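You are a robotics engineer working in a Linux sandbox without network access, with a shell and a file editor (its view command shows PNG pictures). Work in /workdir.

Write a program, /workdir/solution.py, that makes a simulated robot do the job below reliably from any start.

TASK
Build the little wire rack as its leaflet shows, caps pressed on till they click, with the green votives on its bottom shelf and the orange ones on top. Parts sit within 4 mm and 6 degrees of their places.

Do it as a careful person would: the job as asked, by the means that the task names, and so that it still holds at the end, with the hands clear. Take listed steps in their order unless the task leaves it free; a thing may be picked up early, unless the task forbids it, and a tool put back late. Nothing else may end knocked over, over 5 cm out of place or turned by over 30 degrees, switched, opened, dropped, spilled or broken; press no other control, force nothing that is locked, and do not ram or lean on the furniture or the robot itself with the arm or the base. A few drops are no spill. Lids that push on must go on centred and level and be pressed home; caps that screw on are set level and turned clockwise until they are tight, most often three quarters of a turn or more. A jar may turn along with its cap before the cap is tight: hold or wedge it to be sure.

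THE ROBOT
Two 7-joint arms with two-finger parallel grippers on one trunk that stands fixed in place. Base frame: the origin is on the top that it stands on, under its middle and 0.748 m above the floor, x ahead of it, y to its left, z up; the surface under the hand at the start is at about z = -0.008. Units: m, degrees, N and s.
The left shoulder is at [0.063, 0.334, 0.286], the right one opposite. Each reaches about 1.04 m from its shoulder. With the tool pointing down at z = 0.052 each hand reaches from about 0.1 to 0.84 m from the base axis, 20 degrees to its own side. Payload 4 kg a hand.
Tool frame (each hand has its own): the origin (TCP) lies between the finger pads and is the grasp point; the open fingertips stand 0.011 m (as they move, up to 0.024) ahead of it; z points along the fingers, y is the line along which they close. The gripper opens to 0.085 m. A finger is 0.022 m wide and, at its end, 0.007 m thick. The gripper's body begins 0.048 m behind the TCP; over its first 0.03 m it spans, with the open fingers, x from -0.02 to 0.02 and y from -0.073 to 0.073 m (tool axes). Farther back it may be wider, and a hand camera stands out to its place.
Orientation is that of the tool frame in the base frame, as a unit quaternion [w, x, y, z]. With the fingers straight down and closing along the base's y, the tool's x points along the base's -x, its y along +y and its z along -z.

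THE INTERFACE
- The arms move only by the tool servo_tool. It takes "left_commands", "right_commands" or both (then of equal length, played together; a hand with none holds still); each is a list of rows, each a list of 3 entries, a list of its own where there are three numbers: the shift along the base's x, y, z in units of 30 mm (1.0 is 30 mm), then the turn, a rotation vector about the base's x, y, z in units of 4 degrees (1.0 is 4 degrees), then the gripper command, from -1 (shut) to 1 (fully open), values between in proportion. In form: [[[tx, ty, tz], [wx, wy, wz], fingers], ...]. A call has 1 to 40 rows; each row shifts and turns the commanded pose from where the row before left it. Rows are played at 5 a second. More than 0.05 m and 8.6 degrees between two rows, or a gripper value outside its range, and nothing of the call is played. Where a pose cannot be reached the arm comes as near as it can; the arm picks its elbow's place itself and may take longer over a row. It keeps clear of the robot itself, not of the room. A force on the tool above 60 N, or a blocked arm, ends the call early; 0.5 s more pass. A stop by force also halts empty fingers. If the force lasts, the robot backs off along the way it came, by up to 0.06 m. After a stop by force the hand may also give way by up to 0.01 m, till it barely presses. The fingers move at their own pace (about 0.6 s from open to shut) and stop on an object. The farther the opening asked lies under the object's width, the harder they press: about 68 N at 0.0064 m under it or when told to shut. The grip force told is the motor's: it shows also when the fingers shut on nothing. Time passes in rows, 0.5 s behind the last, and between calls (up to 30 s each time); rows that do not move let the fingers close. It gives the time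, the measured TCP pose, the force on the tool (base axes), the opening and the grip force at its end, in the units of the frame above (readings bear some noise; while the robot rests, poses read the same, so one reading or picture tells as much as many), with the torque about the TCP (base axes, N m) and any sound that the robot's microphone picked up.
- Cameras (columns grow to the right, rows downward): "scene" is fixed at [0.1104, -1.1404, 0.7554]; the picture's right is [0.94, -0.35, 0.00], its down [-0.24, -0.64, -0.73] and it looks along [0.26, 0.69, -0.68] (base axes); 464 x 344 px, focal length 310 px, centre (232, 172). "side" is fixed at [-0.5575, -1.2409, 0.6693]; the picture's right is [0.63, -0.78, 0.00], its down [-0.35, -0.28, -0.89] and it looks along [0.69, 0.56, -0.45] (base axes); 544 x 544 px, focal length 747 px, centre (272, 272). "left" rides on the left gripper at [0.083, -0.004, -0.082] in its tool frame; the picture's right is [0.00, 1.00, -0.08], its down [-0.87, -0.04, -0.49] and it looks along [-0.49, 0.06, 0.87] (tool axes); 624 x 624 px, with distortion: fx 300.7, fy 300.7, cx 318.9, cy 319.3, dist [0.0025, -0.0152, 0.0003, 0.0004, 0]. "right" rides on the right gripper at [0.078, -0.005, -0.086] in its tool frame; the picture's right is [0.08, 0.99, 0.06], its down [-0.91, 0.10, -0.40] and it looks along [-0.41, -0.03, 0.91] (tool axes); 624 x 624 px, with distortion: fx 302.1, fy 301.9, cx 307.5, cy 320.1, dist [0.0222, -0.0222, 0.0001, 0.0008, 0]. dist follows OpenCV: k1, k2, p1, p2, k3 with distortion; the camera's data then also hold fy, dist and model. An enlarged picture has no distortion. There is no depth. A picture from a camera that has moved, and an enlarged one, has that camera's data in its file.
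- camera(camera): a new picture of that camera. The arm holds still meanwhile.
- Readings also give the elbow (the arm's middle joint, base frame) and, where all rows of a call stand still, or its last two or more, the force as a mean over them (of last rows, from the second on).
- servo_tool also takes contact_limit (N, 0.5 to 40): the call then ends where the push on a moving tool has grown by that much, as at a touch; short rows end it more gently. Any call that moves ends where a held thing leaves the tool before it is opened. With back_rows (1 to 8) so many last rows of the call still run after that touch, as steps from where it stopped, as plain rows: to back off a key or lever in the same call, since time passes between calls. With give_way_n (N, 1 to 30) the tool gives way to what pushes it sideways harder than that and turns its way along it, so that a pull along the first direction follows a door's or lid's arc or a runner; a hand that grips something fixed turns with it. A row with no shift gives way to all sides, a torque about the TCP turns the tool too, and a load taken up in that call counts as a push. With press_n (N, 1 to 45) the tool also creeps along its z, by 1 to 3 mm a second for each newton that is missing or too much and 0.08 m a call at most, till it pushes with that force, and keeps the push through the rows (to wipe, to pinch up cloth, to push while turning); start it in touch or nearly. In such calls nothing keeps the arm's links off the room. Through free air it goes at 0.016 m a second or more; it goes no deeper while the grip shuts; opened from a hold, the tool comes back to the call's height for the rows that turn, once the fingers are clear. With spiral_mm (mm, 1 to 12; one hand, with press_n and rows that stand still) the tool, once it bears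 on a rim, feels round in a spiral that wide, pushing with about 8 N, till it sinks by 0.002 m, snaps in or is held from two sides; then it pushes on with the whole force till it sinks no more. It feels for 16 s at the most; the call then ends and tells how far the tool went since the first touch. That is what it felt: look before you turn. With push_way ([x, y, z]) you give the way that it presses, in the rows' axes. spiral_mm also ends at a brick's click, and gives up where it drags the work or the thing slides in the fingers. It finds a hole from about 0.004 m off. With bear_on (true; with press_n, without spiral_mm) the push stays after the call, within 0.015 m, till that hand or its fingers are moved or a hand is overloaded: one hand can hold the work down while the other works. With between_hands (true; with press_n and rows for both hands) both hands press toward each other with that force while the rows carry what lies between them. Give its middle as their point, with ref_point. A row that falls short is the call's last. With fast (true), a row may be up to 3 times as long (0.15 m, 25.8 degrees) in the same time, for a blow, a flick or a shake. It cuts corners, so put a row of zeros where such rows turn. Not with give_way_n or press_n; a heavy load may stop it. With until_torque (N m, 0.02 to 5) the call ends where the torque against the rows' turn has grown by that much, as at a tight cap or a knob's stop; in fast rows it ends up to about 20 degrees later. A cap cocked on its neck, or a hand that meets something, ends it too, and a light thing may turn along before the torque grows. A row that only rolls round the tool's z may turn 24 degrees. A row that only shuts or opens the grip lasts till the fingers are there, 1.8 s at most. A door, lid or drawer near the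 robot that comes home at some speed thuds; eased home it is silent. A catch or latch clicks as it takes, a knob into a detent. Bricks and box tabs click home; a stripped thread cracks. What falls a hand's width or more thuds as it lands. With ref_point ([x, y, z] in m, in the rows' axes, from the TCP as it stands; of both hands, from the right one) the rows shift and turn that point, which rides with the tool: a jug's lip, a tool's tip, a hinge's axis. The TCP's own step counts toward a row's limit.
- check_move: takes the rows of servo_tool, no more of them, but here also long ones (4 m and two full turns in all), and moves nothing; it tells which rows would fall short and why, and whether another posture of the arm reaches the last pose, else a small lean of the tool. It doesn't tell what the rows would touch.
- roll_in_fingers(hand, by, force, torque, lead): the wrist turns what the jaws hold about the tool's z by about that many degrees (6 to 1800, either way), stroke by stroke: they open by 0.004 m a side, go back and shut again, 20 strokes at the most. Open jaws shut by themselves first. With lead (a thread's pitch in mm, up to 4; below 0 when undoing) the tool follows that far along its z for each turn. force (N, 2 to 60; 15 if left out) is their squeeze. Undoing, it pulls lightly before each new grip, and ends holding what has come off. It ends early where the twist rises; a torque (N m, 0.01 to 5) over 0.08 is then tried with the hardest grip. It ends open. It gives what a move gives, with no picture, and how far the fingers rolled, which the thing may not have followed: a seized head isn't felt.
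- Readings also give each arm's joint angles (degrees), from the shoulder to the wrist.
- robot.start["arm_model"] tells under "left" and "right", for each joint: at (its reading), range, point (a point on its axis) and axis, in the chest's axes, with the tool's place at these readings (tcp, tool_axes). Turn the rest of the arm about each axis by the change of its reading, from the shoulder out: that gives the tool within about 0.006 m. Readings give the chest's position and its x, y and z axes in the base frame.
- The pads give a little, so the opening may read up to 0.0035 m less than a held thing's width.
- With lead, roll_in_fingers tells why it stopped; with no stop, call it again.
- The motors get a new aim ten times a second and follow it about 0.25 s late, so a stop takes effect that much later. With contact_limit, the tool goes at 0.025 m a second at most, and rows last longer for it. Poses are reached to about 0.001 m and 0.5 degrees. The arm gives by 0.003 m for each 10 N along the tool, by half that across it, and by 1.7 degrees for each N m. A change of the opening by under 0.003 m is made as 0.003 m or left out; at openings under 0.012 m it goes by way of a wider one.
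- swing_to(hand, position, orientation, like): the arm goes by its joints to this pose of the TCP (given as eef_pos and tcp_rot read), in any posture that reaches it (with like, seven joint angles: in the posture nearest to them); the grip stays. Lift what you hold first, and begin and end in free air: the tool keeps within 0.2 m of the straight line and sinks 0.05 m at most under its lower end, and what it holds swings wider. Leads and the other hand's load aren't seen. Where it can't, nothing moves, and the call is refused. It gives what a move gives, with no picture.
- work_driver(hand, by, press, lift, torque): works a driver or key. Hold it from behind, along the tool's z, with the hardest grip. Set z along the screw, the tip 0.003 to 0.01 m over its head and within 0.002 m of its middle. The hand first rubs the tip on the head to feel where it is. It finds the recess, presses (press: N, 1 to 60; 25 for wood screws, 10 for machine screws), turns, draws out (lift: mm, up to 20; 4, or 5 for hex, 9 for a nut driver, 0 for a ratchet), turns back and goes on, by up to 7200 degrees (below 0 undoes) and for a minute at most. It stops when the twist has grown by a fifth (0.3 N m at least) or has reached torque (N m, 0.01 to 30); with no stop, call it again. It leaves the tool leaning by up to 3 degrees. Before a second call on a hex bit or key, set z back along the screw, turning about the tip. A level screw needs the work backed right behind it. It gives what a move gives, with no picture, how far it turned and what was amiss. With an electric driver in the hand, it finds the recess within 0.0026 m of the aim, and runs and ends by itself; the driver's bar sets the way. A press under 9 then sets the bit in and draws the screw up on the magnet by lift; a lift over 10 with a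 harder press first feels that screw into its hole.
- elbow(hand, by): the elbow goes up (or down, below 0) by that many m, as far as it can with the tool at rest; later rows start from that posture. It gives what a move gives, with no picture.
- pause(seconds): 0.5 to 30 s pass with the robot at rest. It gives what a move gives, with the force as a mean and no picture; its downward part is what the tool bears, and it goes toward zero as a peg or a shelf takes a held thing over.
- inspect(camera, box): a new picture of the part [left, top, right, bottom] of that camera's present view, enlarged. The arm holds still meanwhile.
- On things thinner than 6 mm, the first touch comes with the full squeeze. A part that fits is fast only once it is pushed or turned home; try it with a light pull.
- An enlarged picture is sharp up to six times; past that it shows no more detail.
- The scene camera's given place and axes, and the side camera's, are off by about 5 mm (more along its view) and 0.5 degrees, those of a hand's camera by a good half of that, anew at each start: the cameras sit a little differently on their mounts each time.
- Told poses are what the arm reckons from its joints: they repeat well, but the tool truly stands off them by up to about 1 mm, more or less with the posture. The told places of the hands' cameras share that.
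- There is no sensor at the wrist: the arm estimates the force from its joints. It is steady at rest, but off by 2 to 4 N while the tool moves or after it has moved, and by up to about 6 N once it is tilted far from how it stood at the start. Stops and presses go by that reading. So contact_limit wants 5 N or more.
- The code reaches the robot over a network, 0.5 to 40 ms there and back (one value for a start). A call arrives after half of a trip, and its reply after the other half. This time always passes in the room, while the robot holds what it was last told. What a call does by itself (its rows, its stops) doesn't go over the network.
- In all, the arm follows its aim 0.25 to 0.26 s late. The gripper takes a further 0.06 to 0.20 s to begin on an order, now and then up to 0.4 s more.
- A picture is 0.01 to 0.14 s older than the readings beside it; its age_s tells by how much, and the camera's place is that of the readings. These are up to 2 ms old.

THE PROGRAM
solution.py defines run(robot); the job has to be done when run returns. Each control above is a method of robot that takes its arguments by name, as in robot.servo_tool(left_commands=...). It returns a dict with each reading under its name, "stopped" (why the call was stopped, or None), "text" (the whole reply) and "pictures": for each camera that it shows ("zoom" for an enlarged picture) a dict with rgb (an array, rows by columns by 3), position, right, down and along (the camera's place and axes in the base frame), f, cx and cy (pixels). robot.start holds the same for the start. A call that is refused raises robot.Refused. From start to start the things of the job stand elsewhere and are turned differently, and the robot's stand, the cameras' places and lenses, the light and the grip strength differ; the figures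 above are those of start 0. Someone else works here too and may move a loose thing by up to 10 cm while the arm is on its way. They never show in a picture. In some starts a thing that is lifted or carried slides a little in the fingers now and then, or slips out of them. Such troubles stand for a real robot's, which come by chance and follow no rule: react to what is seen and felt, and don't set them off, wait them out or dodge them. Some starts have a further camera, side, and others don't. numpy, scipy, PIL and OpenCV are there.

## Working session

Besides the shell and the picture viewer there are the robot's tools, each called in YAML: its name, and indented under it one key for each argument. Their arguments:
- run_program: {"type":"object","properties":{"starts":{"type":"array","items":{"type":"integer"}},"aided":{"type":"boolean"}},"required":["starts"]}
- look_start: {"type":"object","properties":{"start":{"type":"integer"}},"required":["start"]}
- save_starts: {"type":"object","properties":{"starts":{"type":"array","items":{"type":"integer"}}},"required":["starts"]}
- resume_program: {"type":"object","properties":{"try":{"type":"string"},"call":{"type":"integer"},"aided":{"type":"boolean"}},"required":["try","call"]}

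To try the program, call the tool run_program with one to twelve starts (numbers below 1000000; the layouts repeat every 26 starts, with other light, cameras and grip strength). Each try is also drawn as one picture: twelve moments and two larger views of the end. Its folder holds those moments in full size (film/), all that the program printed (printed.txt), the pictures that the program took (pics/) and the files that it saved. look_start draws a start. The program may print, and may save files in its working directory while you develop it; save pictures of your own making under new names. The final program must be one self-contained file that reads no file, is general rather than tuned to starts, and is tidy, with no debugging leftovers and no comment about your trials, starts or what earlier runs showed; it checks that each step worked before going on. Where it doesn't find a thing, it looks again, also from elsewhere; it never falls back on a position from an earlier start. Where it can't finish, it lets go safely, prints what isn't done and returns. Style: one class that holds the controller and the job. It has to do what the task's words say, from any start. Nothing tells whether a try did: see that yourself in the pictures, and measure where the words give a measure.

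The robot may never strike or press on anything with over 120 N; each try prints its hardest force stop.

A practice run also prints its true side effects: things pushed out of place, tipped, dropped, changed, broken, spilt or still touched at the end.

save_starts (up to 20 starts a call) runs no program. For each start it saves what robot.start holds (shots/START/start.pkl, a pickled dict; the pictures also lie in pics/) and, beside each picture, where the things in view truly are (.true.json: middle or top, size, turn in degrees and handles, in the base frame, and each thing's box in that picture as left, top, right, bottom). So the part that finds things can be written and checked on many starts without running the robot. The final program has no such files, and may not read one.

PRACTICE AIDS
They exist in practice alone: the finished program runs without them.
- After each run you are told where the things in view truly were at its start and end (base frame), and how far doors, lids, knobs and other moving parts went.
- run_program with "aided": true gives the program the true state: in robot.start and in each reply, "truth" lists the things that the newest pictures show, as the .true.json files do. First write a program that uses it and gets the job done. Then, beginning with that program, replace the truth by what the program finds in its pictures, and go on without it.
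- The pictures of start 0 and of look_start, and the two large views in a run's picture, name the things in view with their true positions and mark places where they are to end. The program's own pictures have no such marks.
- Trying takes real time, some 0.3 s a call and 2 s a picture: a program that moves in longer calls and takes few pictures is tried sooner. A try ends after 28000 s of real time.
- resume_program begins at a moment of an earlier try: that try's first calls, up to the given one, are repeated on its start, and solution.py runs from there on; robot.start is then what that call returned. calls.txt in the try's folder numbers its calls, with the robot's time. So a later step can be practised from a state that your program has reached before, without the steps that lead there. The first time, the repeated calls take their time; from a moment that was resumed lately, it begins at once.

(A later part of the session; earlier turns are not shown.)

```bash
cd /workdir && cat src/c_parts.py src/d_hand.py
```

```text
# ---------------------------------------------------------------- the kit
# Sizes are in mm for a kit of scale 1. A part's frame has its origin in the middle of its underside.

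COUNTS = {"footed shelf": 1, "shelf": 2, "long post": 4, "short post": 4, "votive": 4, "cap": 4, "rail": 2}
CORNERS = [(105, 56), (-105, 56), (-105, -56), (105, -56)]
SOCKETS = [(60, 62.8), (-60, 62.8), (-60, -62.8), (60, -62.8)]
STANDS = [(36, 0), (-36, 0)]
COLLAR, FOOT, STUD, PIN, BLOCK, LEG = 14.0, 5.6, 15.2, 29.0, 14.5, 10.5
LONG, SHORT, CAP, VOTIVE, RAIL = 120.6, 92.5, 22.0, 50.0, 44.5
STANDING = np.array([5 * MM, 5 * MM, 0.5 * MM, 0, 0, 3 * DEG])
LYING = np.array([0.7 * MM, 5 * MM, 5 * MM, 3 * DEG, 0.5 * DEG, 0])
IN_HAND = np.array([3 * MM, 0.5 * MM, 2 * MM, 0.7 * DEG, 3 * DEG, 0.7 * DEG])


def turned(rings, drums=()):
    """A round figure from rings (z, radius) and solid drums (from z, to z, radius)."""
    return [(0, 0, z, r) for z, r in rings], [((0, 0, low), (0, 0, high), r) for low, high, r in drums]


def rail_figure(lowest=LEG):
    bend = [(52 + 8 * np.cos(a), 0, RAIL - 10 + 8 * np.sin(a)) for a in np.linspace(0, np.pi / 2, 5)]
    half = [(60, 0, lowest), *bend]
    line = half + [(-x, y, z) for x, y, z in half[::-1]]
    return [], [(a, b, 2) for a, b in zip(line, line[1:])] + [((-57, 0, 28.3), (57, 0, 28.3), 1.5)]


def post_figure(length):
    shoulder = length - PIN
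    grooves = [(z + lip, 8) for z in np.arange(25.1, shoulder - 8, 12.7) for lip in (-0.6, 0.6)]
    return turned([(length, 3), (length - 1.5, 4.5), (shoulder, 4.5), (shoulder, 8), (0, 8), *grooves],
                  [(shoulder, length - 1.5, 4.5), (0, shoulder, 8)])


def deck_figure(top):
    wires = [((x, -53, top - 0.8), (x, 53, top - 0.8), 0.8) for x in range(-75, 76, 10)]
    for side, z in itertools.product((1, -1), (top - 1.7, top - 12)):
        wires += [((-94, 56 * side, z), (94, 56 * side, z), 1.5), ((105 * side, -45, z), (105 * side, 45, z), 1.5)]
    return [], wires


def make_marks(figure, scale, places=((0, 0, 0),)):
    shape = make_shape(*figure, scale, 1.5)
    return [Record(shape=shape, figure=figure, offset=np.array(place) * scale * MM) for place in places]


def at_corners(height, corners=CORNERS):
    return [(x, y, height) for x, y in corners]


COLLAR_FIGURE = turned([(0, 5.45), (0, 10), (-COLLAR, 10)], [(-COLLAR, 0, 10)])
STUD_FIGURE = turned([(STUD, 3), (STUD - 1.5, 4.5), (0, 10), (-COLLAR, 10)], [(0, STUD - 1.5, 4.5), (-COLLAR, 0, 10)])
PIN_FIGURE = turned([(PIN, 3), (PIN - 1.5, 4.5), (0, 4.5), (0, 8)], [(0, PIN - 1.5, 4.5), (-20, 0, 8)])
SOCKET_FIGURE = turned([(0, 5.43), (0, 3.55), (-1.27, 2.33)])
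CAP_FIGURE = turned([(CAP - 2.5, 10.4), (0, 10.4)], [(0, CAP - 2.5, 10.4)])
VOTIVE_FIGURE = turned([(VOTIVE, 22), (VOTIVE, 19.9), (0, 20)], [(0, VOTIVE - 1, 20)])


def pinch(point, yaw, tilt, bite, width, room, cost=0.0):
    """A grip: the fingertips reach the bite past the point, shut to the width and open by the room."""
    tool = backed(frame(np.multiply(point, MM), pointing(yaw, tilt)), fingertip(width * MM) - bite * MM)
    return Record(pose=tool, width=width * MM, opening=(width + room) * MM, cost=cost)


def from_above(height, bite, width, room, asides=(0,)):
    """Grips on an upright part; tilted fingertips reach no lower than straight ones."""
    return [pinch((aside, 0, height), 0, tilt, (bite - 8 * abs(np.sin(tilt))) / np.cos(tilt), width, room,
                  3.8 * abs(tilt) + 0.5 * bool(aside)) for aside in asides for tilt in np.arange(-45, 46, 9) * DEG]


def from_aside(height, radius, width, tilts):
    """Grips on a round part that has fallen; the fingertips stay off the table whether it lies or stands."""
    grips = []
    for tilt in np.outer(tilts, (DEG, -DEG)).ravel():
        cos, sin = abs(np.cos(tilt)) + 1e-9, abs(np.sin(tilt))
        bite = min((radius - 1.5 - 11 * cos) / sin, (height - 1.5 - 11 * sin) / cos, 9)
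        grips += [pinch((0, 0, height), 0, tilt, bite, width, room, cost) for room, cost in ((10, 0), (4, 2))]
    return grips


def by_corners(scale):
    """Grips with one finger on a collar and the other in the angle behind it: these bear a shelf's leverage."""
    outer, inner = 10 * scale, 11 + 2.1 * scale
    inset = (inner - outer) / np.sqrt(8)
    return [pinch((105 * scale - inset, side * (56 * scale - inset), 7), (turn - 45 * side) * DEG, 0, 6.2,
                  outer + inner, 3.5, turn / 180) for side in (1, -1) for turn in (0, 180)]


def make_kit(scale):
    """The kinds of part.

    marks: the shapes that tell one, each with its place on the part. waiting, held: the same, in its
    holder and in the hand. whole: all of its outline.
    bulk: the room it takes, as blocks (x, y, from z, to z, half length, half width, rounding).
    rests: how high over the table it waits. rings: their height and radii, to spot it from above.
    spins: the turns about its z that leave it the same. slack: how far it may be from where it was seen.
    attitudes: the same kind in each way that it may come to rest; lie is then its pose on the ground.
    """
    k, kit = scale * MM, {}

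    def kind(name, marks, more, bulk, rests, rings, grips, turns=24):
        circles, rods = [], []
        for mark in marks + more:
            circles += [(*(ring[:3] + mark.offset / k), ring[3]) for ring in mark.figure[0]]
            rods += [(a + mark.offset / k, b + mark.offset / k, r) for a, b, r in mark.figure[1]]
        kit[name] = Record(name=name, marks=marks, waiting=marks, held=marks, whole=make_shape(circles, rods, scale, 1.5),
                           bulk=np.array(bulk) * k, rests=rests * k, rings=np.array(rings) * k, grips=grips,
                           spins=np.arange(turns) * 2 * np.pi / turns, slack=STANDING * (1, 1, 1, 1, 1, turns == 2),
                           lie=np.eye(4))
        kit[name].attitudes = [kit[name]]

    def fallen(name, figure, tilt, middle, height, grips):
        marks, axes = make_marks(figure, scale), rot(tilt * DEG * Y)
        changes = dict(marks=marks, waiting=marks, held=marks, whole=marks[0].shape, rests=0.0, grips=grips,
                       slack=LYING if tilt < 180 else kit[name].slack, lie=frame((height * Z - middle * axes[:, 2]) * k, axes))
        kit[name].attitudes.append(Record(**{**vars(kit[name]), **changes}))

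    def shelf(name, corner, top, height, more):
        bulk = [(0, 0, 0, top, 76, 69, 0), *((x, y, 0, height, 0, 0, 11) for x, y in CORNERS)]
        for side in 1, -1:
            bulk += [(105 * side, 0, 0, top, 2, 56, 0), (0, 56 * side, 0, top, 105, 2, 0)]
        kind(name, make_marks(corner, scale, at_corners(top)), more + make_marks(deck_figure(top), scale), bulk, 0,
             (top, 10), by_corners(scale), 2)

    def post(name, length):
        bulk = [(0, 0, 0, length - PIN, 0, 0, 8), (0, 0, 0, length, 0, 0, 4.5)]
        kind(name, make_marks(post_figure(length), scale), [], bulk, BLOCK, (length - PIN, 8),
             from_above((length - 14) * scale, 12 * scale, 9 * scale, 10))
        holds = np.array([(length - 15, 8, 9), (length - PIN - 18, 8, 16), (18, 8, 16)]) * scale
        fallen(name, post_figure(length), 90, length / 2, 8, [grip for hold in holds for grip in from_aside(*hold, (38, 60, 90))])

    sockets = make_marks(SOCKET_FIGURE, scale, at_corners(COLLAR, SOCKETS))
    shelf("shelf", COLLAR_FIGURE, COLLAR, COLLAR, sockets)
    shelf("footed shelf", STUD_FIGURE, FOOT + COLLAR, FOOT + COLLAR + STUD, [])
    post("long post", LONG)
    post("short post", SHORT)
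    kind("votive", make_marks(VOTIVE_FIGURE, scale), [], [(0, 0, 0, VOTIVE, 0, 0, 22)], 0, (VOTIVE, 22, 19.9),
         from_above(37 * scale, 12 * scale, 44 * scale, 12))
    kind("cap", make_marks(CAP_FIGURE, scale), [], [(0, 0, 0, CAP, 0, 0, 10.4)], 0, (CAP - 2.5, 10.4),
         from_above(13 * scale, 6 * scale, 20.8 * scale, 10))
    kind("rail", make_marks(rail_figure(), scale), make_marks(rail_figure(0), scale), [(0, 0, 0, RAIL, 60, 0, 2)],
         BLOCK - LEG, (RAIL - 2,), from_above(35 * scale, 12 * scale, 4 * scale, 12, (0, 28, -28)), 2)
    holder = [(80, 55, LEG), (-80, 55, LEG), (-80, -15, LEG), (80, -15, LEG)]
    kit["rail"].waiting = make_marks(([], rail_figure()[1] + [(holder[i - 1], holder[i], 0) for i in range(4)]), scale)
    kit["rail"].held, kit["shelf"].held = [], kit["shelf"].marks + sockets
    return kit


def make_steps(scale):
    """The leaflet's steps, in the footed shelf's frame.

    Each has its kind of part, the places that take one, how deep it slides on there, and the marks that
    show where the rack stands by then.
    """
    def step(name, places, depth, figure, marks, colour=None):
        return Record(name=name, colour=colour, places=[frame(np.array(place) * scale * MM) for place in places],
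                      depth=depth * scale * MM, marks=make_marks(figure, scale, marks), done=[])

    bottom = FOOT + COLLAR
    middle = bottom + LONG - PIN + COLLAR
    top = middle + SHORT - PIN + COLLAR
    return [
        step("long post", at_corners(bottom), STUD, STUD_FIGURE, at_corners(bottom)),
        step("votive", at_corners(bottom, STANDS), 0, PIN_FIGURE, at_corners(middle - COLLAR), "green"),
        step("shelf", [(0, 0, middle - COLLAR)], PIN, PIN_FIGURE, at_corners(middle - COLLAR)),
        step("short post", at_corners(middle), STUD, STUD_FIGURE, at_corners(middle)),
        step("shelf", [(0, 0, top - COLLAR)], PIN, PIN_FIGURE, at_corners(top - COLLAR)),
        step("cap", at_corners(top), STUD, STUD_FIGURE, at_corners(top)),
        step("rail", [(0, y, top - LEG) for _, y in SOCKETS[1:3]], LEG, SOCKET_FIGURE, at_corners(top, SOCKETS)),
        step("votive", at_corners(top, STANDS), 0, CAP_FIGURE, at_corners(top), "orange"),
    ]


def sits(kind, pose, place):
    """Whether a part that is seen in this pose is in the place."""
    off = inverse(place) @ pose
    turn = max(tilt_of(off), abs(wrap(yaw_of(off), np.pi)) * (len(kind.spins) == 2))
    return np.linalg.norm(off[:3, 3]) < (3.2 if kind.name in ("votive", "rail") else 5) * MM and turn < 3 * DEG


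def block(pose, low, high, half=(0, 0), rounding=0.0):
    """A box along the pose's z whose upright edges are rounded; a cylinder if it is all rounding."""
    pose, half = pose @ frame((low + high) / 2 * Z), np.array([*half, (high - low) / 2])
    return Record(pose=pose, half=half, rounding=rounding, span=abs(pose[:3, :3]) @ (half + (rounding, rounding, 0)))


def blocks_of(part):
    return [block(part.pose @ frame((x, y, 0)), low, high, half, rounding) for x, y, low, high, *half, rounding in part.kind.bulk]


def clearance(points, blocks, radii=0.0, enough=0.05):
    """The least distance between balls at the points and the blocks, counted up to what is enough."""
    radii, least = np.broadcast_to(radii, len(points)), enough
    low, high = (points - radii[:, None]).min(0), (points + radii[:, None]).max(0)
    middles, spans = np.reshape([(solid.pose[:3, 3], solid.span) for solid in blocks], (-1, 2, 3)).transpose(1, 0, 2)
    near = (np.maximum(middles - high, low - middles) < spans + enough).all(1)
    for solid in itertools.compress(blocks, near):
        x, y, z = (abs((points - solid.pose[:3, 3]) @ solid.pose[:3, :3]) - solid.half).T
        level = np.hypot(np.maximum(x, 0), np.maximum(y, 0)) + np.minimum(np.maximum(x, y), 0) - solid.rounding
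        gaps = np.hypot(np.maximum(level, 0), np.maximum(z, 0)) + np.minimum(np.maximum(level, z), 0)
        least = min(least, (gaps - radii).min())
    return least


# ---------------------------------------------------------------- the hand

def fingertip(opening):
    """How far the fingertips stand ahead of the TCP."""
    return 0.93 * np.sqrt(0.05715 ** 2 - (opening / 2 - 0.005) ** 2) - 0.029


def hand_hulls(opening):
    """The hand as convex pieces, fingers first. Each spans two rectangles: x from, x to, y from, y to, z (mm)."""
    pad, tip = opening / 2 / MM, fingertip(opening) / MM
    knuckle = 65 + pad / 5
    finger = [[(-11, 11, pad, pad + 7, tip), (-11, 11, pad, pad + 7, tip - 38)],
              [(-8, 8, pad + 6, pad + 13.5, tip - 6), (-8, 8, pad + 6, pad + 14, tip - 38)],
              [(-15, 15, pad + 1, pad + 18, tip - 37), (-19, 19, pad - 3, pad + 32, tip - 50)],
              [(-19, 19, pad - 3, pad + 32, tip - 50), (-20, 20, 7, knuckle, -68)],
              [(-20, 20, 0, knuckle, -62), (-20, 20, 0, knuckle, -95)]]
    pieces = [np.array(piece) * (1, 1, side, side, 1) for piece in finger for side in (1, -1)]
    pieces += [[(-20, 20, -24, 24, -48), (-36, 36, -36, 36, -85)],
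               [(-58, 0, -24, 24, -83), (-58, 0, -24, 24, -128)],
               [(0, 106, -30, 30, -70), (0, 112, -30, 30, -125)],
               [(0, 88, -46, 46, -135), (0, 88, -46, 46, -185)]]
    return np.array([[(x, y, z) for *sides, z in piece for x in sides[:2] for y in sides[2:]] for piece in pieces]) * MM


def make_view(hand, rgb, f, centre):
    view = Record(rgb=rgb, pose=hand.tool @ hand.mount, f=f, centre=np.array(centre), hidden=np.zeros(rgb.shape[:2], np.uint8))
    for hull in hand_hulls(hand.width)[:11]:
        corners = cv2.convexHull(np.clip(project(view, apply(hand.tool, hull)), -2e4, 2e4).astype(np.int32))
        cv2.fillConvexPoly(view.hidden, corners, 1)
        cv2.polylines(view.hidden, [corners], True, 1, 1 + int(f / 120))
    return view


def pad_edges(side):
    """The edges of one open finger pad that the hand camera sees, in the tool frame (mm)."""
    face, inner, outer = side * 42.6, side * 44.1, side * 49.13
    return [((-11, face, 7), (-11, face, -25), 0), ((-7, face, 11), (7, face, 11), 0),
            ((11, inner, 7), (11, inner, -25), 0), ((11, outer, 7), (11, outer, -25), 0),
            ((11, side * 44.6, -26.5), (11, side * 48.6, -26.5), 0), ((10, inner, 8.9), (10, side * 48.1, 8.9), 0)]


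def find_tool(views):
    """Where the tool truly is, from views of its two open pads that are posed in the told tool frame."""
    pads = make_shape(rods=pad_edges(1) + pad_edges(-1), spacing=0.8)
    for farther in (0, 3, -3, 6, -6, 9, -9):
        pose, sightings = frame(farther * MM * views[0].pose[:3, 2]), []
        for view, side in zip(views, (1, -1)):
            middle = np.array([5, 45 * side, -5])
            pad = make_shape(rods=[(a - middle, b - middle, 0) for a, b, _ in pad_edges(side)], spacing=1)
            sightings.append(sight(view, Record(shape=pad, offset=middle * MM), pose, 10 * MM))
        pose = settle(pose, list(filter(None, sightings)), [10 * MM] * 3 + [0] * 3)
        windows = list(filter(None, (window_on(view, pads, pose, 2 * MM) for view in views)))
        pose = fit_edges(pads, pose, windows, [3 * MM] * 3 + [0.3 * DEG] * 3, (8, 5, 3, 2, 1.2, 1.2))
        if len(windows) == 2 and edge_match(pads, pose, windows) > 0.8:
            return pose
    return None


def stitched(tiles):
    """One view from enlarged tiles that were taken from one place."""
    centre = np.max([tile.centre for tile in tiles], axis=0)
    size = (centre + np.max([tile.hidden.shape[::-1] - tile.centre for tile in tiles], axis=0)).astype(int)
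    view = Record(rgb=np.zeros((size[1], size[0], 3), np.uint8), pose=tiles[0].pose, f=tiles[0].f, centre=centre,
                  hidden=np.ones(size[::-1], np.uint8))
    for tile in tiles:
        zoom = view.f / tile.f
        warp = np.c_[zoom * np.eye(2), centre - zoom * tile.centre]
        cv2.warpAffine(tile.rgb, warp, tuple(size), view.rgb, cv2.INTER_CUBIC, cv2.BORDER_TRANSPARENT)
        cv2.warpAffine(tile.hidden, warp, tuple(size), view.hidden, cv2.INTER_CUBIC, cv2.BORDER_TRANSPARENT)
    return view
```

```bash
cd /workdir && cat src/e_find.py src/f_arm.py
```

```text
# ---------------------------------------------------------------- finding parts on the table
# An area is (x from, y from, x to, y to). Maps of it have x along their columns and y along their rows.

TABLE = np.array([-0.12, -0.95, 0.85, 0.6])
GRAIN = 0.8 * MM
LEANING = rot(60 * DEG * X)


def area_around(point):
    return TABLE if point is None else point[[0, 1, 0, 1]] + (-0.25, -0.25, 0.25, 0.25)


def laid_flat(view, area, height, grain=GRAIN, slant=1.3):
    """What the view shows of a level plane: its place in the area's map, its colours and where they hold."""
    eye = view.pose[:3, 3]
    rows, columns = view.hidden.shape
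    corners = (np.array([(0, 0), (columns, 0), (0, rows), (columns, rows)]) - view.centre) / view.f
    rays = np.c_[corners, np.ones(4)] @ view.pose[:3, :3].T
    spread = eye[:2] + (eye[2] - height) * np.clip(rays[:, :2] / np.maximum(-rays[:, 2:], 0.05), -slant, slant)
    low, high = ((np.clip([spread.min(0), spread.max(0)], area[:2], area[2:]) - area[:2]) / grain).astype(int)
    if min(high - low) < 8 or eye[2] < height:
        return None
    origin = np.append(area[:2] + low * grain, height)
    lens = np.array([[view.f, 0, view.centre[0]], [0, view.f, view.centre[1]], [0, 0, 1]])
    warp = lens @ view.pose[:3, :3].T @ np.c_[grain * X, grain * Y, origin - eye]
    rgb, seen = (cv2.warpPerspective(image, warp, tuple(high - low), flags=cv2.WARP_INVERSE_MAP | way)
                 for image, way in ((view.rgb, cv2.INTER_LINEAR), (1 - view.hidden, cv2.INTER_NEAREST)))
    return np.s_[low[1]:high[1], low[0]:high[0]], rgb, cv2.erode(seen, np.ones((7, 7), np.uint8))


def map_size(area, grain=GRAIN):
    return int((area[3] - area[1]) / grain) + 1, int((area[2] - area[0]) / grain) + 1


def level_edges(views, area, height, slant=1.3):
    """The mean edge field of the views on a level plane: only edges at that height add up."""
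    total, count = np.zeros((*map_size(area), 2), np.float32), np.full(map_size(area), 0.5, np.float32)
    for window, rgb, seen in filter(None, (laid_flat(view, area, height, GRAIN, slant) for view in views)):
        for top in range(0, len(rgb), 256):
            band = np.s_[top:top + 256]
            total[window][band] += edge_field(tone_of(rgb[band]), 0.05) * seen[band, :, None]
        count[window] += seen
    total /= count[..., None]
    return total


def ring_map(field, radii):
    span = int(max(radii) / GRAIN) + 2
    v, u = np.mgrid[-span:span + 1, -span:span + 1]
    band = sum(np.maximum(1 - abs(np.hypot(u, v) - radius / GRAIN), 0) for radius in radii)
    return sum(cv2.filter2D(plane, -1, band * wave(2 * np.arctan2(v, u)) / band.sum())
               for plane, wave in zip(cv2.split(field), (np.cos, np.sin)))


def peaks(score, count, spacing):
    """The pixels of the highest scores, at least the spacing apart."""
    score, found = score.copy(), []
    for _ in range(count):
        _, top, _, spot = cv2.minMaxLoc(score)
        if top > 0.06:
            found.append(np.array(spot, float))
            cv2.circle(score, spot, int(spacing), 0, -1)
    return found


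def shelf_guesses(score, kind):
    """Pixels and headings at which all four corners of a shelf lie on rings."""
    yaws = np.arange(0, 2 * np.pi, 0.4 * DEG)
    corners = np.array([mark.offset[0] + 1j * mark.offset[1] for mark in kind.marks]) / GRAIN * np.exp(1j * yaws)[:, None]
    widened, found = cv2.dilate(score, np.ones((3, 3), np.uint8)), []
    for (u, v), first in itertools.product(peaks(score, 30, 12), (0, 1)):
        spots = u + 1j * v + corners - corners[:, first:first + 1]
        total = np.sqrt(np.maximum(sample(widened, np.dstack([spots.real, spots.imag])), 0)).sum(1)
        middle = spots[total.argmax()].mean()
        found.append((total.max(), np.array([middle.real, middle.imag]), yaws[total.argmax()]))
    return [guess[1:] for guess in sorted(found, key=lambda guess: -guess[0])[:20]]


def rail_guesses(field, count):
    """Pixels and headings of straight bars that stand alone and end after a rail's length."""
    small = cv2.split(cv2.resize(field, None, fx=1 / 3, fy=1 / 3, interpolation=cv2.INTER_AREA))
    v, u = np.mgrid[-36:37, -36:37] * 2.4
    best, heading = np.zeros_like(small[0]), np.zeros_like(small[0])
    for yaw in np.arange(0, np.pi, 2.5 * DEG):
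        along, across = abs(u * np.cos(yaw) + v * np.sin(yaw)), abs(v * np.cos(yaw) - u * np.sin(yaw))
        line = np.clip(2 - across / 2, 0, 1)
        bar, ends, sides = line * (along < 58), line * (abs(along - 75) < 9), (abs(across - 9) < 4) * (along < 58)
        score = cv2.filter2D(-float(np.cos(2 * yaw)) * small[0] - float(np.sin(2 * yaw)) * small[1], -1,
                             bar / bar.sum() - 0.5 * ends / ends.sum() - 0.7 * sides / sides.sum())
        heading[score > best] = yaw
        best = np.maximum(best, score)
    return [(3 * spot + 1, heading[int(spot[1]), int(spot[0])] + turn)
            for spot in peaks(best, count // 2, 7) for turn in (0, np.pi)]


def ring_colour(view, pose, height, radius, side=0):
    """The colour along a level ring on the part: all round, or on its near (1) or far (-1) side."""
    eye = apply(inverse(pose), view.pose[:3, 3]) * side
    angles = np.arctan2(eye[1], eye[0]) + np.linspace(-1, 1, 25) * (0.5 if side else 3)
    ring = apply(pose, [radius * bearing(angle) + height * Z for angle in angles])
    return np.median(sample(view.rgb, project(view, ring)[None])[0], axis=0) + 4.0


def looks_black(view, cap, pose):
    height, radius = cap.rings
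    return ring_colour(view, pose, height, 0.75 * radius).sum() < 0.85 * ring_colour(view, pose, height, 2.5 * radius).sum()


def redness(view, votive, pose):
    """How much redder than green a votive's glass is, against its white wax: about 0.9 if orange, -0.2 if green."""
    height, outer, inner = votive.rings
    glass = (ring_colour(view, pose, height, (outer + inner) / 2) * ring_colour(view, pose, 0.7 * height, 0.97 * outer, 1)
             * ring_colour(view, pose, 0.9 * height, inner, -1)) / ring_colour(view, pose, 0.8 * height, 0.3 * inner) ** 3
    return np.log(glass[0] / glass[1])


def best_views(views, point):
    showing = [view for view in views if in_sight(view, project(view, [point]), 15)[0]]
    return sorted(showing, key=lambda view: apart(view.pose[:3, 3], point))[:4]


def examine(views, kind, pose):
    """Check a guess in the views that show it best; gives the part, with how well it matches."""
    sightings, turn = [], 2 * DEG * (kind.name == "rail")
    for mark in kind.waiting:
        showing = best_views(views, apply(pose, mark.offset + mark.shape.at.mean(0)))
        sightings.append([seen for view in showing if (kind.name != "cap" or looks_black(view, kind, pose))
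                          and (seen := sight(view, mark, pose, 10 * MM if turn else 3 * MM, (0, 0, turn)))])
    clear = [seen for group in sightings for seen in group if seen.match > 0.3]
    if turn and clear:
        pose = frame(pose[:3, 3], max(clear, key=lambda seen: seen.match).pose[:3, :3])
    if clear:
        pose = settle(pose, clear, [5 * MM, 5 * MM, 0.5 * MM, 0, 0, 2 * DEG], noise=0.5 * MM)
    fill = [0.15] * (min(len(views), 2) if len(sightings) == 1 else 1)
    matches = [sorted([seen.match * agrees(seen, pose, 3 * MM) for seen in group] + fill)[-len(fill):] for group in sightings]
    part = Record(kind=kind, pose=pose, sightings=sightings, match=np.mean(matches))
    if kind.name == "votive":
        part.redness = np.median([redness(view, kind, pose) for view in showing] or 0)
    return part


def spot(views, kind, area, table, known, tries=30):
    """The parts of a kind that stand in the area, other than the known ones; the best matches come first."""
    height, *radii = kind.rings
    field = level_edges(views, area, table + kind.rests + height)
    if not radii:
        guesses = rail_guesses(field, tries)
    elif len(kind.marks) > 1:
        guesses = shelf_guesses(ring_map(field, radii), kind)
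    else:
        guesses = [(pixel, 0) for pixel in peaks(ring_map(field, radii), tries, radii[0] / GRAIN)]

    def vacant(pose, others):
        return clearance(apply(pose, [0.5 * height * Z]), [block for part in others for block in blocks_of(part)]) > 5 * MM

    checked, found = [], []
    for pixel, yaw in guesses:
        pose = upright(np.append(area[:2] + pixel * GRAIN, table + kind.rests), yaw)
        if vacant(pose, known) and (not radii or all(apart(pose[:3, 3], part.pose[:3, 3]) > 5 * MM for part in checked)):
            checked.append(examine(views, kind, pose))
    for part in sorted(checked, key=lambda part: -part.match):
        found += [part] if vacant(part.pose, known + found) else []
    return found


def gauge(views, area, table):
    """The kit's scale and the table's height, from collars that show in more than one view."""
    shelf = make_kit(1.0)["shelf"]
    collar, sightings, height = Record(shape=shelf.marks[0].shape, offset=np.zeros(3)), [], table + COLLAR * MM
    for view in views:
        around = view.pose[[0, 1, 0, 1], 3] + (-0.4, -0.4, 0.4, 0.4)
        for pixel in peaks(ring_map(level_edges([view], around, height), (10 * MM, 5.45 * MM)), 6, 12):
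            seen = sight(view, collar, frame(np.append(around[:2] + pixel * GRAIN, height)), 2 * MM)
            seen = seen and sight(view, collar, seen.pose, MM)
            if seen and seen.match > 0.5:
                sightings.append(seen)
    votes = []
    for a, b in itertools.combinations(sightings, 2):
        base, gap = b.eye - a.eye, (a.point - a.eye) - (b.point - b.eye)
        if np.linalg.norm(base) > 0.08:
            scale = base @ gap / (gap @ gap)
            if abs(scale - 1) < 0.2 and np.linalg.norm(base - scale * gap) < 4 * MM:
                votes.append((scale, a.eye[2] + scale * (a.point[2] - a.eye[2] - COLLAR * MM)))
    return np.median(votes, axis=0) if len(votes) >= 3 else None


def regauge(shelves):
    """The factor by which the scale is off, and the table's height, from the corners of whole shelves."""
    factors, heights = [], []
    for shelf in shelves:
        corners = []
        for mark, group in zip(shelf.kind.marks, shelf.sightings):
            group = [seen for seen in group if seen.match > 0.4 and agrees(seen, shelf.pose, 4 * MM)]
            if len(group) > 1:
                pose = settle(shelf.pose, group, [5 * MM] * 3 + [0] * 3, noise=0.3 * MM)
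                corners.append((apply(pose, mark.offset), mark.offset))
                heights.append(pose[2, 3])
        factors += [apart(a, b) / apart(p, q) for (a, p), (b, q) in itertools.combinations(corners, 2)
                    if apart(p, q) > 0.15]
    return (np.median(factors), np.median(heights)) if factors else None


def seen_from(plane, view):
    return Record(**{**vars(view), "pose": inverse(plane) @ view.pose})


def printed_points(views, area):
    """Points of print that two views share, on boards that lean back from the robot."""
    plane, extent = frame(0.6 * X, rot(-90 * DEG * Z) @ LEANING), np.array([-area[3], -0.15, -area[1], 0.4])
    sift, shots, points = cv2.SIFT_create(1200, contrastThreshold=0.015), [], [np.zeros((0, 3))]
    for view in views:
        if view.pose[0, 3] > 0.4 and (flat := laid_flat(seen_from(plane, view), extent, 0, 1.5 * MM, 3)):
            keys, codes = sift.detectAndCompute(*flat[1:])
            if len(keys) > 10:
                spots = extent[:2] + (cv2.KeyPoint_convert(keys) + (flat[0][1].start, flat[0][0].start)) * 1.5 * MM
                eye = view.pose[:3, 3]
                shots.append((eye, unit(apply(plane, np.c_[spots, 0 * spots[:, 0]]) - eye), codes))
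    for (a, rays_a, codes_a), (b, rays_b, codes_b) in itertools.combinations(shots, 2):
        for best, second in cv2.BFMatcher().knnMatch(codes_a, codes_b, 2):
            if best.distance < 0.8 * second.distance:
                rays = np.c_[rays_a[best.queryIdx], -rays_b[best.trainIdx]]
                lengths = np.linalg.lstsq(rays, b - a, rcond=None)[0]
                if np.linalg.norm(rays @ lengths - (b - a)) < 3 * MM:
                    points.append(a + lengths[0] * rays[:, 0])
    return np.vstack(points)


def leaflets(views, area, table):
    """The room that the leaflets take: slabs through planes full of print, as wide as their side edges show."""
    points, found = printed_points(views, area) - table * Z, []
    points = points[(points[:, 2] > 0.01) & (points[:, 2] < 0.3)]
    while len(points) > 25:
        planes = []
        for yaw in np.arange(-130, -50, 0.5) * DEG:
            axes = rot(yaw * Z) @ LEANING
            depths = np.sort(points @ axes[:, 2])
            counts = np.searchsorted(depths, depths + 4 * MM) - np.arange(len(depths))
            planes.append((counts.max(), yaw, depths[counts.argmax()] + 2 * MM, axes))
        count, _, depth, axes = max(planes)
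        if count < 25:
            break
        plane = frame(depth / axes[0, 2] * X, axes)
        along, _, off = apply(inverse(plane), points).T
        inked = np.sort(along[abs(off) < 3 * MM])
        counts = np.searchsorted(inked, inked + 0.44) - np.arange(len(inked))
        first, last = np.percentile(inked[counts.argmax():][:counts.max()], (2, 98))
        extent = np.array([last - 0.5, 0.01, first + 0.5, 0.22])
        plane = shifted(plane, table * Z)
        upright_edges = level_edges([seen_from(plane, view) for view in views], extent, 0, 3)[..., 0].mean(0)
        left, right = np.meshgrid(*[extent[0] + GRAIN * np.arange(len(upright_edges))] * 2)
        score = (upright_edges + upright_edges[:, None]) * (left < first) * (right > last) * (abs(right - left - 0.42) < 0.05)
        left, right = (left.flat[score.argmax()], right.flat[score.argmax()]) if score.max() > 0.6 else (first, last)
        slab = plane @ frame(((left + right) / 2, 0, -0.055), rot(-90 * DEG * X))
        found.append(block(slab, 0, 0.32, ((right - left) / 2 + 5 * MM, 0.06)))
        points = points[(along < left - 0.05) | (along > right + 0.05)]
    return found


# ---------------------------------------------------------------- the arms
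# Postures keep the elbow up, over the line from the shoulder to the wrist. Angles are in radians.

UPPER, FORE, WRIST = 0.4208, 0.3143, 0.3095
LOWEST, HIGHEST = np.array([(-165, -115, -1, 14, -91, -112, -160), (165, 115, 1, 144, 91, 112, 160)]) * DEG
HOVER, LIFT = 0.06, 0.035


def pointing(yaw, tilt=0.0):
    """The axes of a tool that points down with its camera toward the yaw, tilted about the line it closes along."""
    return rot(yaw * Z) @ rot(tilt * Y) * (1, -1, -1)


def backed(tool, by=HOVER):
    return shifted(tool, -by * tool[:3, 2])


def hovering(tool, by=HOVER):
    """Where a laden hand waits: back along the tool, so that its camera sees the place, and clear of it."""
    return shifted(backed(tool, by), max(0.045 + by * tool[2, 2], 0) * Z)


def posture(hand, tool):
    reach = apply(tool, -WRIST * Z) - hand.shoulder
    turn = np.arctan2(reach[1], reach[0])
    bend = np.arccos(np.clip((reach @ reach - UPPER ** 2 - FORE ** 2) / (2 * UPPER * FORE), -1, 1))
    lean = np.arctan2(np.hypot(*reach[:2]), reach[2]) - np.arctan2(FORE * np.sin(bend), UPPER + FORE * np.cos(bend))
    wrist = (rot(turn * Z) @ rot((lean + bend) * Y)).T @ tool[:3, :3] * (-1, -1, 1)
    roll = wrap(np.arctan2(wrist[1, 2], wrist[0, 2]), np.pi)
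    wrist = rot(-roll * Z) @ wrist
    return np.array([turn, lean, 0, bend, roll, np.arctan2(wrist[0, 2], wrist[2, 2]), np.arctan2(wrist[1, 0], wrist[1, 1])])


def links(hand, angles):
    """The frames of the upper arm, the forearm and the tool."""
    turn, lean, _, bend, roll, pitch, spin = angles
    upper = frame(hand.shoulder, rot(turn * Z) @ rot(lean * Y))
    fore = upper @ frame(UPPER * Z, rot(bend * Y))
    return upper, fore, fore @ frame(FORE * Z, rot(roll * Z) @ rot(pitch * Y)) @ upright(WRIST * Z, spin + np.pi)


def strain(hand, tool):
    """How awkward the pose is for the arm; infinite if it is out of reach."""
    angles = posture(hand, tool)
    if (angles < LOWEST).any() or (angles > HIGHEST).any():
        return np.inf
    bend, roll, _, spin = angles[3:] / DEG
    return 0.8 * ((bend - 80) / 63) ** 8 + 0.5 * (roll / 90) ** 2 + 0.6 * (spin / 160) ** 4


def raised(hand, tool, height):
    """The pose lifted to that height, and drawn in as far as the arm's reach demands."""
    tool = shifted(tool, max(height - tool[2, 3], 0) * Z)
    reach = apply(tool, -WRIST * Z) - hand.shoulder
    excess = np.hypot(*reach[:2]) - np.sqrt(max(0.712 ** 2 - reach[2] ** 2, 0.01))
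    return shifted(tool, -max(excess, 0) * unit(reach * (1, 1, 0)))


def climb(hand, tool, height, step=0.04):
    count = max(int(np.ceil((height - tool[2, 3]) / step)), 1)
    return [raised(hand, tool, z) for z in np.linspace(tool[2, 3], height, count + 1)[1:]]


def sweep(hand, start, end):
    """The poses that the tool passes when the arm goes by its joints."""
    first, last = posture(hand, start), posture(hand, end)
    count = int((abs(last - first) / (4, 4, 4, 6, 10, 10, 12)).max() / DEG) + 2
    return [links(hand, angles)[2] for angles in np.linspace(first, last, count)]


def column_blocks(hand):
    foot = frame(hand.shoulder * (1, 1, 0))
    return [block(foot, -0.02, 0.004, (0.053, 0.053)), block(foot, 0, 0.29, rounding=0.056)]


def arm_blocks(hand):
    upper, fore, tool = links(hand, posture(hand, hand.tool))
    return [block(upper, 0, UPPER + 0.05, rounding=0.06), block(fore, 0, FORE + 0.05, rounding=0.06),
            block(tool, -WRIST, 0.025, rounding=0.11)]


def hand_balls(opening, kind=None, hold=None):
    """Small balls that cover the hand and what it holds: their places in the tool frame, and their radii."""
    balls = []
    for index, hull in enumerate(hand_hulls(opening)):
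        counts = [int(np.linalg.norm(hull[7] - hull[7 - corner]) / (0.009 if index < 6 else 0.014)) + 2 for corner in (4, 2, 1)]
        grid = np.stack(np.meshgrid(*(np.linspace(0, 1, count) for count in counts)), -1).reshape(-1, 3)
        grid = grid[(grid % 1 == 0).any(1)]
        weights = abs(1 - np.array(list(itertools.product((0, 1), repeat=3))) - grid[:, None]).prod(2)
        balls.append(np.c_[weights @ hull, np.full(len(grid), 0 if index < 6 else 4 * MM)])
    if kind:
        balls.append(np.pad(apply(hold, kind.whole.at[::4]), ((0, 0), (0, 1))))
    balls = np.vstack(balls)
    return balls[:, :3], balls[:, 3]


def room(hand, tool, balls, blocks, enough):
    """The least gap between the arm in this pose and the blocks, or between its hand and the arm itself."""
    upper, fore, _ = links(hand, posture(hand, tool))
    bones = [apply(link, np.outer(np.linspace(*span, 9), Z))
             for link, span in ((upper, (0.08, UPPER)), (fore, (0, FORE)), (tool, (-WRIST, -0.15)))]
    own = column_blocks(hand) + [block(upper, 0, UPPER, rounding=0.045)]
    return min(clearance(np.vstack(bones), blocks, 0.052, enough), clearance(apply(tool, balls[0]), blocks + own, balls[1], enough))


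def station_cost(hand, tool, empty, laden, blocks, table):
    """How awkward it is to work in this pose: to come and go along the tool and straight up."""
    heights = apply(tool, empty[0])[:, 2] - table
    headroom = heights[empty[1] > 0].min()
    if abs(tool[2, 1]) > 0.22 or heights.min() < -MM or headroom < 0.01:
        return np.inf
    cost = max(strain(hand, pose) for pose in (tool, backed(tool), hovering(tool)))
    if cost == np.inf:
        return cost
    stops = [(backed(tool, by), empty) for by in (0, HOVER / 2)]
    stops += [(pose, laden) for pose in (hovering(tool), shifted(tool, LIFT * Z), *climb(hand, backed(tool), 0.3, 0.06))]
    gap = min(15 * MM, headroom - 0.01)
    for pose, balls in stops:
        gap = room(hand, pose, balls, blocks, gap)
        if gap < 0:
            return np.inf
    return cost + 4 * (1 - gap / (15 * MM)) ** 2 + 15 * max(0.09 - headroom, 0)


def route(hand, goal, balls, blocks, table):
    """A low way to the goal that keeps clear: poses to rise through, to swing to and to sink through."""
    best, least = None, np.inf
    for height in np.arange(max(min(hand.tool[2, 3], goal[2, 3], 0.45), 0.2), 0.5, 0.035):
        up, down = climb(hand, hand.tool, height), [goal] + climb(hand, goal, height)
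        first, last = posture(hand, up[-1]), posture(hand, down[-1])
        halfway = links(hand, (first + last) / 2)[2]
        wide = frame(hand.shoulder * (1, 1, 0) + 0.45 * bearing((first[0] + last[0]) / 2) + height * Z, halfway[:3, :3])
        for detour, via in enumerate(([halfway] * int(abs(first - last)[:6].max() > 70 * DEG), [raised(hand, wide, height)])):
            cost, gap, stops = height + 0.05 * detour, 0.04, [up[-1], *via, down[-1]]
            if cost + 4 * MM / gap >= least or detour and strain(hand, via[0]) == np.inf:
                continue
            for tool in (pose for start, end in zip(stops, stops[1:]) for pose in sweep(hand, start, end)):
                gap = min(gap, apply(tool, balls[0])[:, 2].min() - table - 0.11)
                gap = room(hand, tool, balls, blocks, gap) if gap > 0 else gap
            if gap > 0 and cost + 4 * MM / gap < least:
                best, least = (up, stops[1:], down[-2::-1]), cost + 4 * MM / gap
    return best
```

```bash
cd /workdir && sed -n 1,290p src/g_job.py
```

```text
# ---------------------------------------------------------------- the job

ROUNDS = {"right": [(-10, 0), (-55, 0), (-95, 0), (-50, 1), (-24, 1), (2, 1), (28, 1), (32, 0)],
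          "left": [(-2, 0), (-8, 1), (-35, 1), (-40, 0)]}
PARKED = {"right": -85, "left": 35}
SET_DOWN = Record(depth=0.0, marks=[])


class Setback(Exception):
    """Something has not worked as meant."""


class RackBuilder:
    def __init__(self, robot):
        self.robot = robot
        self.hands = [Record(name=name, side=side, shoulder=np.array([0.06, -0.33 * side, 0.2857]), opening=0.085,
                             load=None, grip=None, hold=None, parked=False) for name, side in (("right", 1), ("left", -1))]
        self.clicked, self.scans = False, 0
        self.note(robot.start)
        for hand in self.hands:
            picture = robot.start["pictures"][hand.name]
            hand.lens = picture["rgb"], picture["f"], (picture["cx"], picture["cy"])
            hand.mount = hand.told_mount = inverse(hand.tool) @ self.camera_pose(picture)
        self.table, self.ground, self.scale, self.kit, self.steps = -0.005, None, None, None, None
        self.rack, self.loose, self.fitted, self.holders = None, [], [], []
        self.fixtures = [block(frame((0.03, 0, 0)), 0, 0.14, rounding=0.058), block(frame((-0.17, 0, 0)), 0, 1, (0.23, 0.04))]

    # ------------------------------------------------------------ moving

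    def note(self, reply):
        for hand in self.hands:
            if hand.name + "_eef_pos" in reply:
                axes = Rotation.from_quat(np.roll(reply[hand.name + "_tcp_rot"], -1)).as_matrix()
                hand.tool = frame(reply[hand.name + "_eef_pos"], axes)
                hand.force, hand.width = np.array(reply[hand.name + "_ft_force"]), reply[hand.name + "_gripper_width"]
        self.clicked |= any(sound in str(reply.get("heard")) for sound in ("snap", "click"))

    def call(self, control, **arguments):
        reply = getattr(self.robot, control)(**arguments)
        self.note(reply)
        for hand in self.hands:
            if hand.load:
                hand.load.pose = hand.tool @ hand.hold
                if hand.width < hand.opening + MM:
                    name, hand.load = hand.load.kind.name, None
                    raise Setback(f"a {name} slipped out of the fingers")
        return reply

    def move(self, hand, *poses, step=0.03, rest=2, **limits):
        """Go straight through the poses; tells whether that went without a stop."""
        fingers, rows = min(hand.opening / 0.0425 - 1, 1.0), []
        for last, pose in zip((hand.tool, *poses), poses):
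            shift, turn = (pose - last)[:3, 3], rotvec(pose[:3, :3] @ last[:3, :3].T) / DEG
            count = int(max(np.linalg.norm(shift) / step, np.linalg.norm(turn) / 4)) + 1
            rows += [[(shift / count / 0.03).tolist(), (turn / count / 4).tolist(), fingers]] * count
        rows += [[[0, 0, 0], [0, 0, 0], fingers]] * rest
        return not any(self.call("servo_tool", **{hand.name + "_commands": rows[first:first + 40]}, **limits)["stopped"]
                       for first in range(0, len(rows), 40))

    def touch_down(self, hand, height):
        """Sink gently, to that height at most; tells whether the hand met something."""
        return not self.move(hand, shifted(hand.tool, (height - hand.tool[2, 3]) * Z), step=1.2 * MM, contact_limit=6)

    def set_fingers(self, hand, opening):
        if opening != hand.opening:
            hand.opening = opening
            self.move(hand, rest=3)

    def swing(self, hand, tool):
        """Go by the joints, or row by row where that is refused; tells whether that went without a stop."""
        angles = posture(hand, tool) / DEG * (hand.side, 1, 1, 1, -hand.side, 1, -hand.side)
        try:
            return not self.call("swing_to", hand=hand.name, position=tool[:3, 3].tolist(), like=angles.tolist(),
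                                 orientation=np.roll(Rotation.from_matrix(tool[:3, :3]).as_quat(), 1).tolist())["stopped"]
        except self.robot.Refused:
            return self.move(hand, *sweep(hand, hand.tool, tool))

    def other(self, hand):
        return self.hands[hand is self.hands[0]]

    def obstacles(self, *ignored):
        parts = without(self.loose + self.fitted, *ignored)
        return self.fixtures + self.holders + [solid for part in parts for solid in blocks_of(part)]

    def note_holders(self, parts):
        """The blocks that posts and rails wait on stay in the way after these have left them."""
        for part in parts:
            if part.kind.rests and part.kind.name == "rail":
                self.holders.append(block(part.pose @ frame(0.02 * Y), -part.kind.rests, LEG * MM, (0.085, 0.038)))
            elif part.kind.rests:
                self.holders += [block(part.pose, -part.kind.rests, 0, rounding=0.02), block(part.pose, 0, STUD * MM, rounding=5 * MM)]

    def fly(self, hand, goal):
        other = self.other(hand)
        balls = hand_balls(hand.width, hand.load and hand.load.kind, hand.hold)
        way = route(hand, goal, balls, self.obstacles(hand.load) + column_blocks(other) + arm_blocks(other), self.table)
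        if way is None:
            raise Setback(f"the {hand.name} arm has no clear way")
        up, swings, down = way
        hand.parked = False
        if not (self.move(hand, *up, step=0.045, rest=0) and all(self.swing(hand, pose) for pose in swings)
                and self.move(hand, *down) and np.linalg.norm((hand.tool - goal)[:3, 3]) < 0.01):
            raise Setback(f"the {hand.name} arm was stopped on its way")

    @staticmethod
    def lookout(hand, degrees, radius, height, tilt=0.0):
        position = hand.shoulder * (1, 1, 0) + radius * bearing(degrees * DEG) + height * Z
        return frame(position, pointing(degrees * DEG, tilt))

    def park(self, hand):
        if not hand.parked:
            self.fly(hand, self.lookout(hand, PARKED[hand.name], 0.34, 0.42))
            hand.parked = True

    def travel(self, hand, goal):
        self.park(self.other(hand))
        self.fly(hand, goal)

    # ------------------------------------------------------------ looking

    @staticmethod
    def camera_pose(picture):
        left, _, right = np.linalg.svd(np.array([picture["right"], picture["down"], picture["along"]]).T)
        return frame(picture["position"], left @ right)

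    def picture(self, hand, box):
        picture = self.call("inspect", camera=hand.name, box=[int(edge) for edge in box])["pictures"]["zoom"]
        hand.tool = self.camera_pose(picture) @ inverse(hand.told_mount)
        return make_view(hand, picture["rgb"], picture["f"], (picture["cx"] - 0.5, picture["cy"] - 0.5))

    def zoom(self, hand, shape, pose, margin):
        """An enlarged view of the shape; None if too little of it is in sight."""
        wide = make_view(hand, *hand.lens)
        points, pixels, _ = outline(shape, pose, wide)
        if len(points) < max(12, 0.2 * len(shape.at)):
            return None
        low, high, size = pixels.min(0), pixels.max(0), len(wide.hidden)
        depth = np.median(apply(inverse(wide.pose) @ pose, points)[:, 2])
        half = int(np.clip(max(high - low) / 2 + margin * wide.f / depth + 6, size / 12, size / 2))
        middle = np.clip((low + high) // 2, half, size - half)
        return self.picture(hand, [*(middle - half), *(middle + half)])

    def calibrate(self, hand):
        """Find how the camera sits on the hand, from its view of the open finger pads."""
        wide, views = make_view(hand, *hand.lens), []
        for pad in apply(hand.tool, np.array([(3, 45, -5), (3, -45, -5)]) * MM):
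            half = int(0.03 * wide.f / apply(inverse(wide.pose), pad)[2])
            middle = np.clip(project(wide, pad).astype(int), half, len(wide.hidden) - half)
            views.append(self.picture(hand, [*(middle - half), *(middle + half)]))
            views[-1].pose, views[-1].hidden[:] = hand.told_mount, 0
        tool = find_tool(views)
        if tool is not None:
            hand.mount = inverse(tool) @ hand.told_mount

    def scan(self, around=None):
        """Sharp views of the table, or only around a point; each time from somewhat different places."""
        views, turn = [], (0, 11, -11)[self.scans % 3]
        self.scans += 1
        stops = [(hand, self.lookout(hand, degrees + turn, 0.31 + 0.19 * far, 0.34, -5 * DEG * far))
                 for hand in self.hands for degrees, far in ROUNDS[hand.name]]
        if around is not None:
            nearest = np.argsort([apart(apply(tool, 0.08 * X), around) for _, tool in stops])[:4]
            stops = [stops[index] for index in sorted(nearest)]
        for hand, tool in stops:
            self.travel(hand, tool)
            if hand.mount is hand.told_mount and hand.width > 0.084:
                self.calibrate(hand)
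            views.append(stitched([self.picture(hand, (u, v, u + 224, v + 224)) for v in (0, 200) for u in (0, 200, 400)]))
        return views

    def size_up(self, views):
        """Learn the kit's scale, the table's height and where the leaflets and the wall behind them stand."""
        rough = gauge(views, TABLE, self.table)
        fine = rough is not None and regauge(spot(views, make_kit(rough[0])["shelf"], TABLE, rough[1], [])[:2])
        if fine:
            self.scale, self.table = rough[0] * fine[0], fine[1]
            self.kit, self.steps = make_kit(self.scale), make_steps(self.scale)
            boards = leaflets(views, TABLE, self.table)
            self.fixtures += boards + [block(upright(board.pose[:3, 3], yaw_of(board.pose)) @ frame(0.28 * Y), -1, 1, (1.5, 0.2))
                                       for board in boards[:1]]

    def missing(self, name):
        return COUNTS[name] - sum(part.kind.name == name for part in self.loose + self.fitted)

    def survey(self, around=None):
        """Find the parts whose places are unknown: first around the point, then all over the table."""
        for around in (around, None, None):
            views = self.scan(around)
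            if not self.kit:
                self.size_up(views)
            for name in filter(self.missing, COUNTS if self.kit else ()):
                found = spot(views, self.kit[name], area_around(around), self.table, self.loose + self.fitted)
                found = [part for part in found[:self.missing(name)] if part.match > 0.4]
                self.loose += found
                self.note_holders(found)
            del views
            if not any(map(self.missing, COUNTS)):
                return

    def find_again(self, lost):
        """Seek a part anew, along with those that stood in one holder with it."""
        around = lost.pose[:3, 3]
        self.loose = [part for part in without(self.loose, lost)
                      if not (part.kind.rests and lost.kind.rests and apart(part.pose[:3, 3], around) < 0.1)]
        self.survey(around)

    def measure(self, hand, marks, pose, reach, slack, needed=1):
        """Sight the marks of a thing near the pose; gives its true pose, or None if too few of them show."""
        sightings = []
        for mark in marks:
            view = self.zoom(hand, mark.shape, pose @ frame(mark.offset), reach)
            seen = view and sight(view, mark, pose, reach, slack[3:] * (len(marks) == 1))
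            if seen and seen.match > 0.35:
                sightings.append(seen)
        return consensus(pose, sightings, slack, needed)

    def feel(self, hand):
        """Measure how the part sits in the fingers; tells whether it could be seen."""
        kind, pivot = hand.load.kind, inverse(hand.hold)
        slack = IN_HAND * (1, 1, 1, 3 if kind.name == "shelf" else 1, 1, kind.name == "shelf")
        shots = [(view, mark) for mark in kind.held
                 if (view := self.zoom(hand, mark.shape, hand.tool @ hand.hold @ frame(mark.offset), 12 * MM))]
        held = held_pose(shots, kind.whole, hand.tool @ hand.hold, slack, pivot)
        if held is not None:
            hand.hold = inverse(hand.tool) @ held
        return held is not None

    def look_from_above(self, pose, middle, hands, turn=90):
        """Bring a camera over a point of a thing, to look at it across its length; gives the camera's hand."""
        options, blocks = [], self.obstacles()
        for hand in hands:
            balls = hand_balls(hand.width)
            for half, more, tilt in itertools.product((0, 180), (-22, 0, 22), (0, 15, -15, 30, -30)):
                yaw = yaw_of(pose) + (turn + half + more) * DEG
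                tool = frame(apply(pose, middle), pointing(yaw, tilt * DEG)) @ frame((-0.03, 0, -0.15))
                cost = strain(hand, tool) + abs(tilt) / 15 + 0.3 * hand.parked
                for higher in (0, 0.05, 0.1, 0.15) if cost < np.inf else ():
                    station = raised(hand, tool, tool[2, 3] + higher)
                    if room(hand, station, balls, blocks + column_blocks(self.other(hand)), 0.03) >= 0.03:
                        options.append((cost + 20 * higher + 0.1 * abs(wrap(yaw - yaw_of(hand.tool))), hand, station))
                        break
        if not options:
            raise Setback("no camera can be brought over the work")
        _, hand, tool = min(options, key=lambda option: option[0])
        self.travel(hand, tool)
        return hand

    def set_rack(self, pose):
        for part in self.fitted:
            part.pose = pose @ part.place

    def find_rack(self, step):
        """Measure where the rack stands, at the level that the step works on."""
        covers = [solid for part in step.done for solid in blocks_of(Record(kind=part.kind, pose=part.place))]
        marks = [mark for mark in step.marks if clearance(mark.offset[None], covers) > MM]
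        marks += [Record(shape=mark.shape, offset=apply(part.place, mark.offset)) for part in step.done for mark in part.kind.marks]
        middle = np.mean([mark.offset for mark in step.marks], axis=0)
        slack = STANDING * (1, 1, 6 if len(self.fitted) == 1 else 1, 1, 1, 1)
        for turn in 90, 55, 125:
            hand = self.look_from_above(self.rack.pose, middle, self.hands, turn)
            pose = self.measure(hand, marks, self.rack.pose, 10 * MM, slack, needed=3)
            if pose is not None:
                self.set_rack(pose)
                return
            around = self.rack.pose[:3, 3]
            deck = max(part.place[2, 3] + part.kind.rings[0] for part in self.fitted if "shelf" in part.kind.name)
            kind = Record(**{**vars(self.rack.kind), "waiting": marks, "rings": (deck, self.rack.kind.rings[1])})
            for found in spot(self.scan(around), kind, area_around(around), self.table, self.loose)[:1]:
                if found.match > 0.35:
                    yaw = yaw_of(self.rack.pose)
                    self.set_rack(upright(found.pose[:3, 3], yaw + wrap(yaw_of(found.pose) - yaw, np.pi)))
        raise Setback("the rack is not to be found")

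    # ------------------------------------------------------------ planning

    def choose(self, parts, place, coming=(), gone=()):
        """The part, the hand, the grip and the part's turns that make the move to the place easiest."""
        kind, best = parts[0].kind, Record(cost=np.inf)
        for grip, hand in itertools.product(sorted(kind.grips, key=lambda grip: grip.cost), self.hands):
            cost = grip.cost + 0.5 * hand.parked
            if cost >= best.cost:
                continue
            empty, laden = hand_balls(grip.opening), hand_balls(grip.width, kind, inverse(grip.pose))

            def stations(pose, *ignored):
                blocks = [*self.obstacles(*ignored, *gone), *column_blocks(self.other(hand)), *coming]
                tools = [(spin, pose @ upright((0, 0, 0), spin) @ grip.pose) for spin in kind.spins]
                rated = [(station_cost(hand, tool, empty, laden, blocks, self.table), spin, posture(hand, tool)[6])
```

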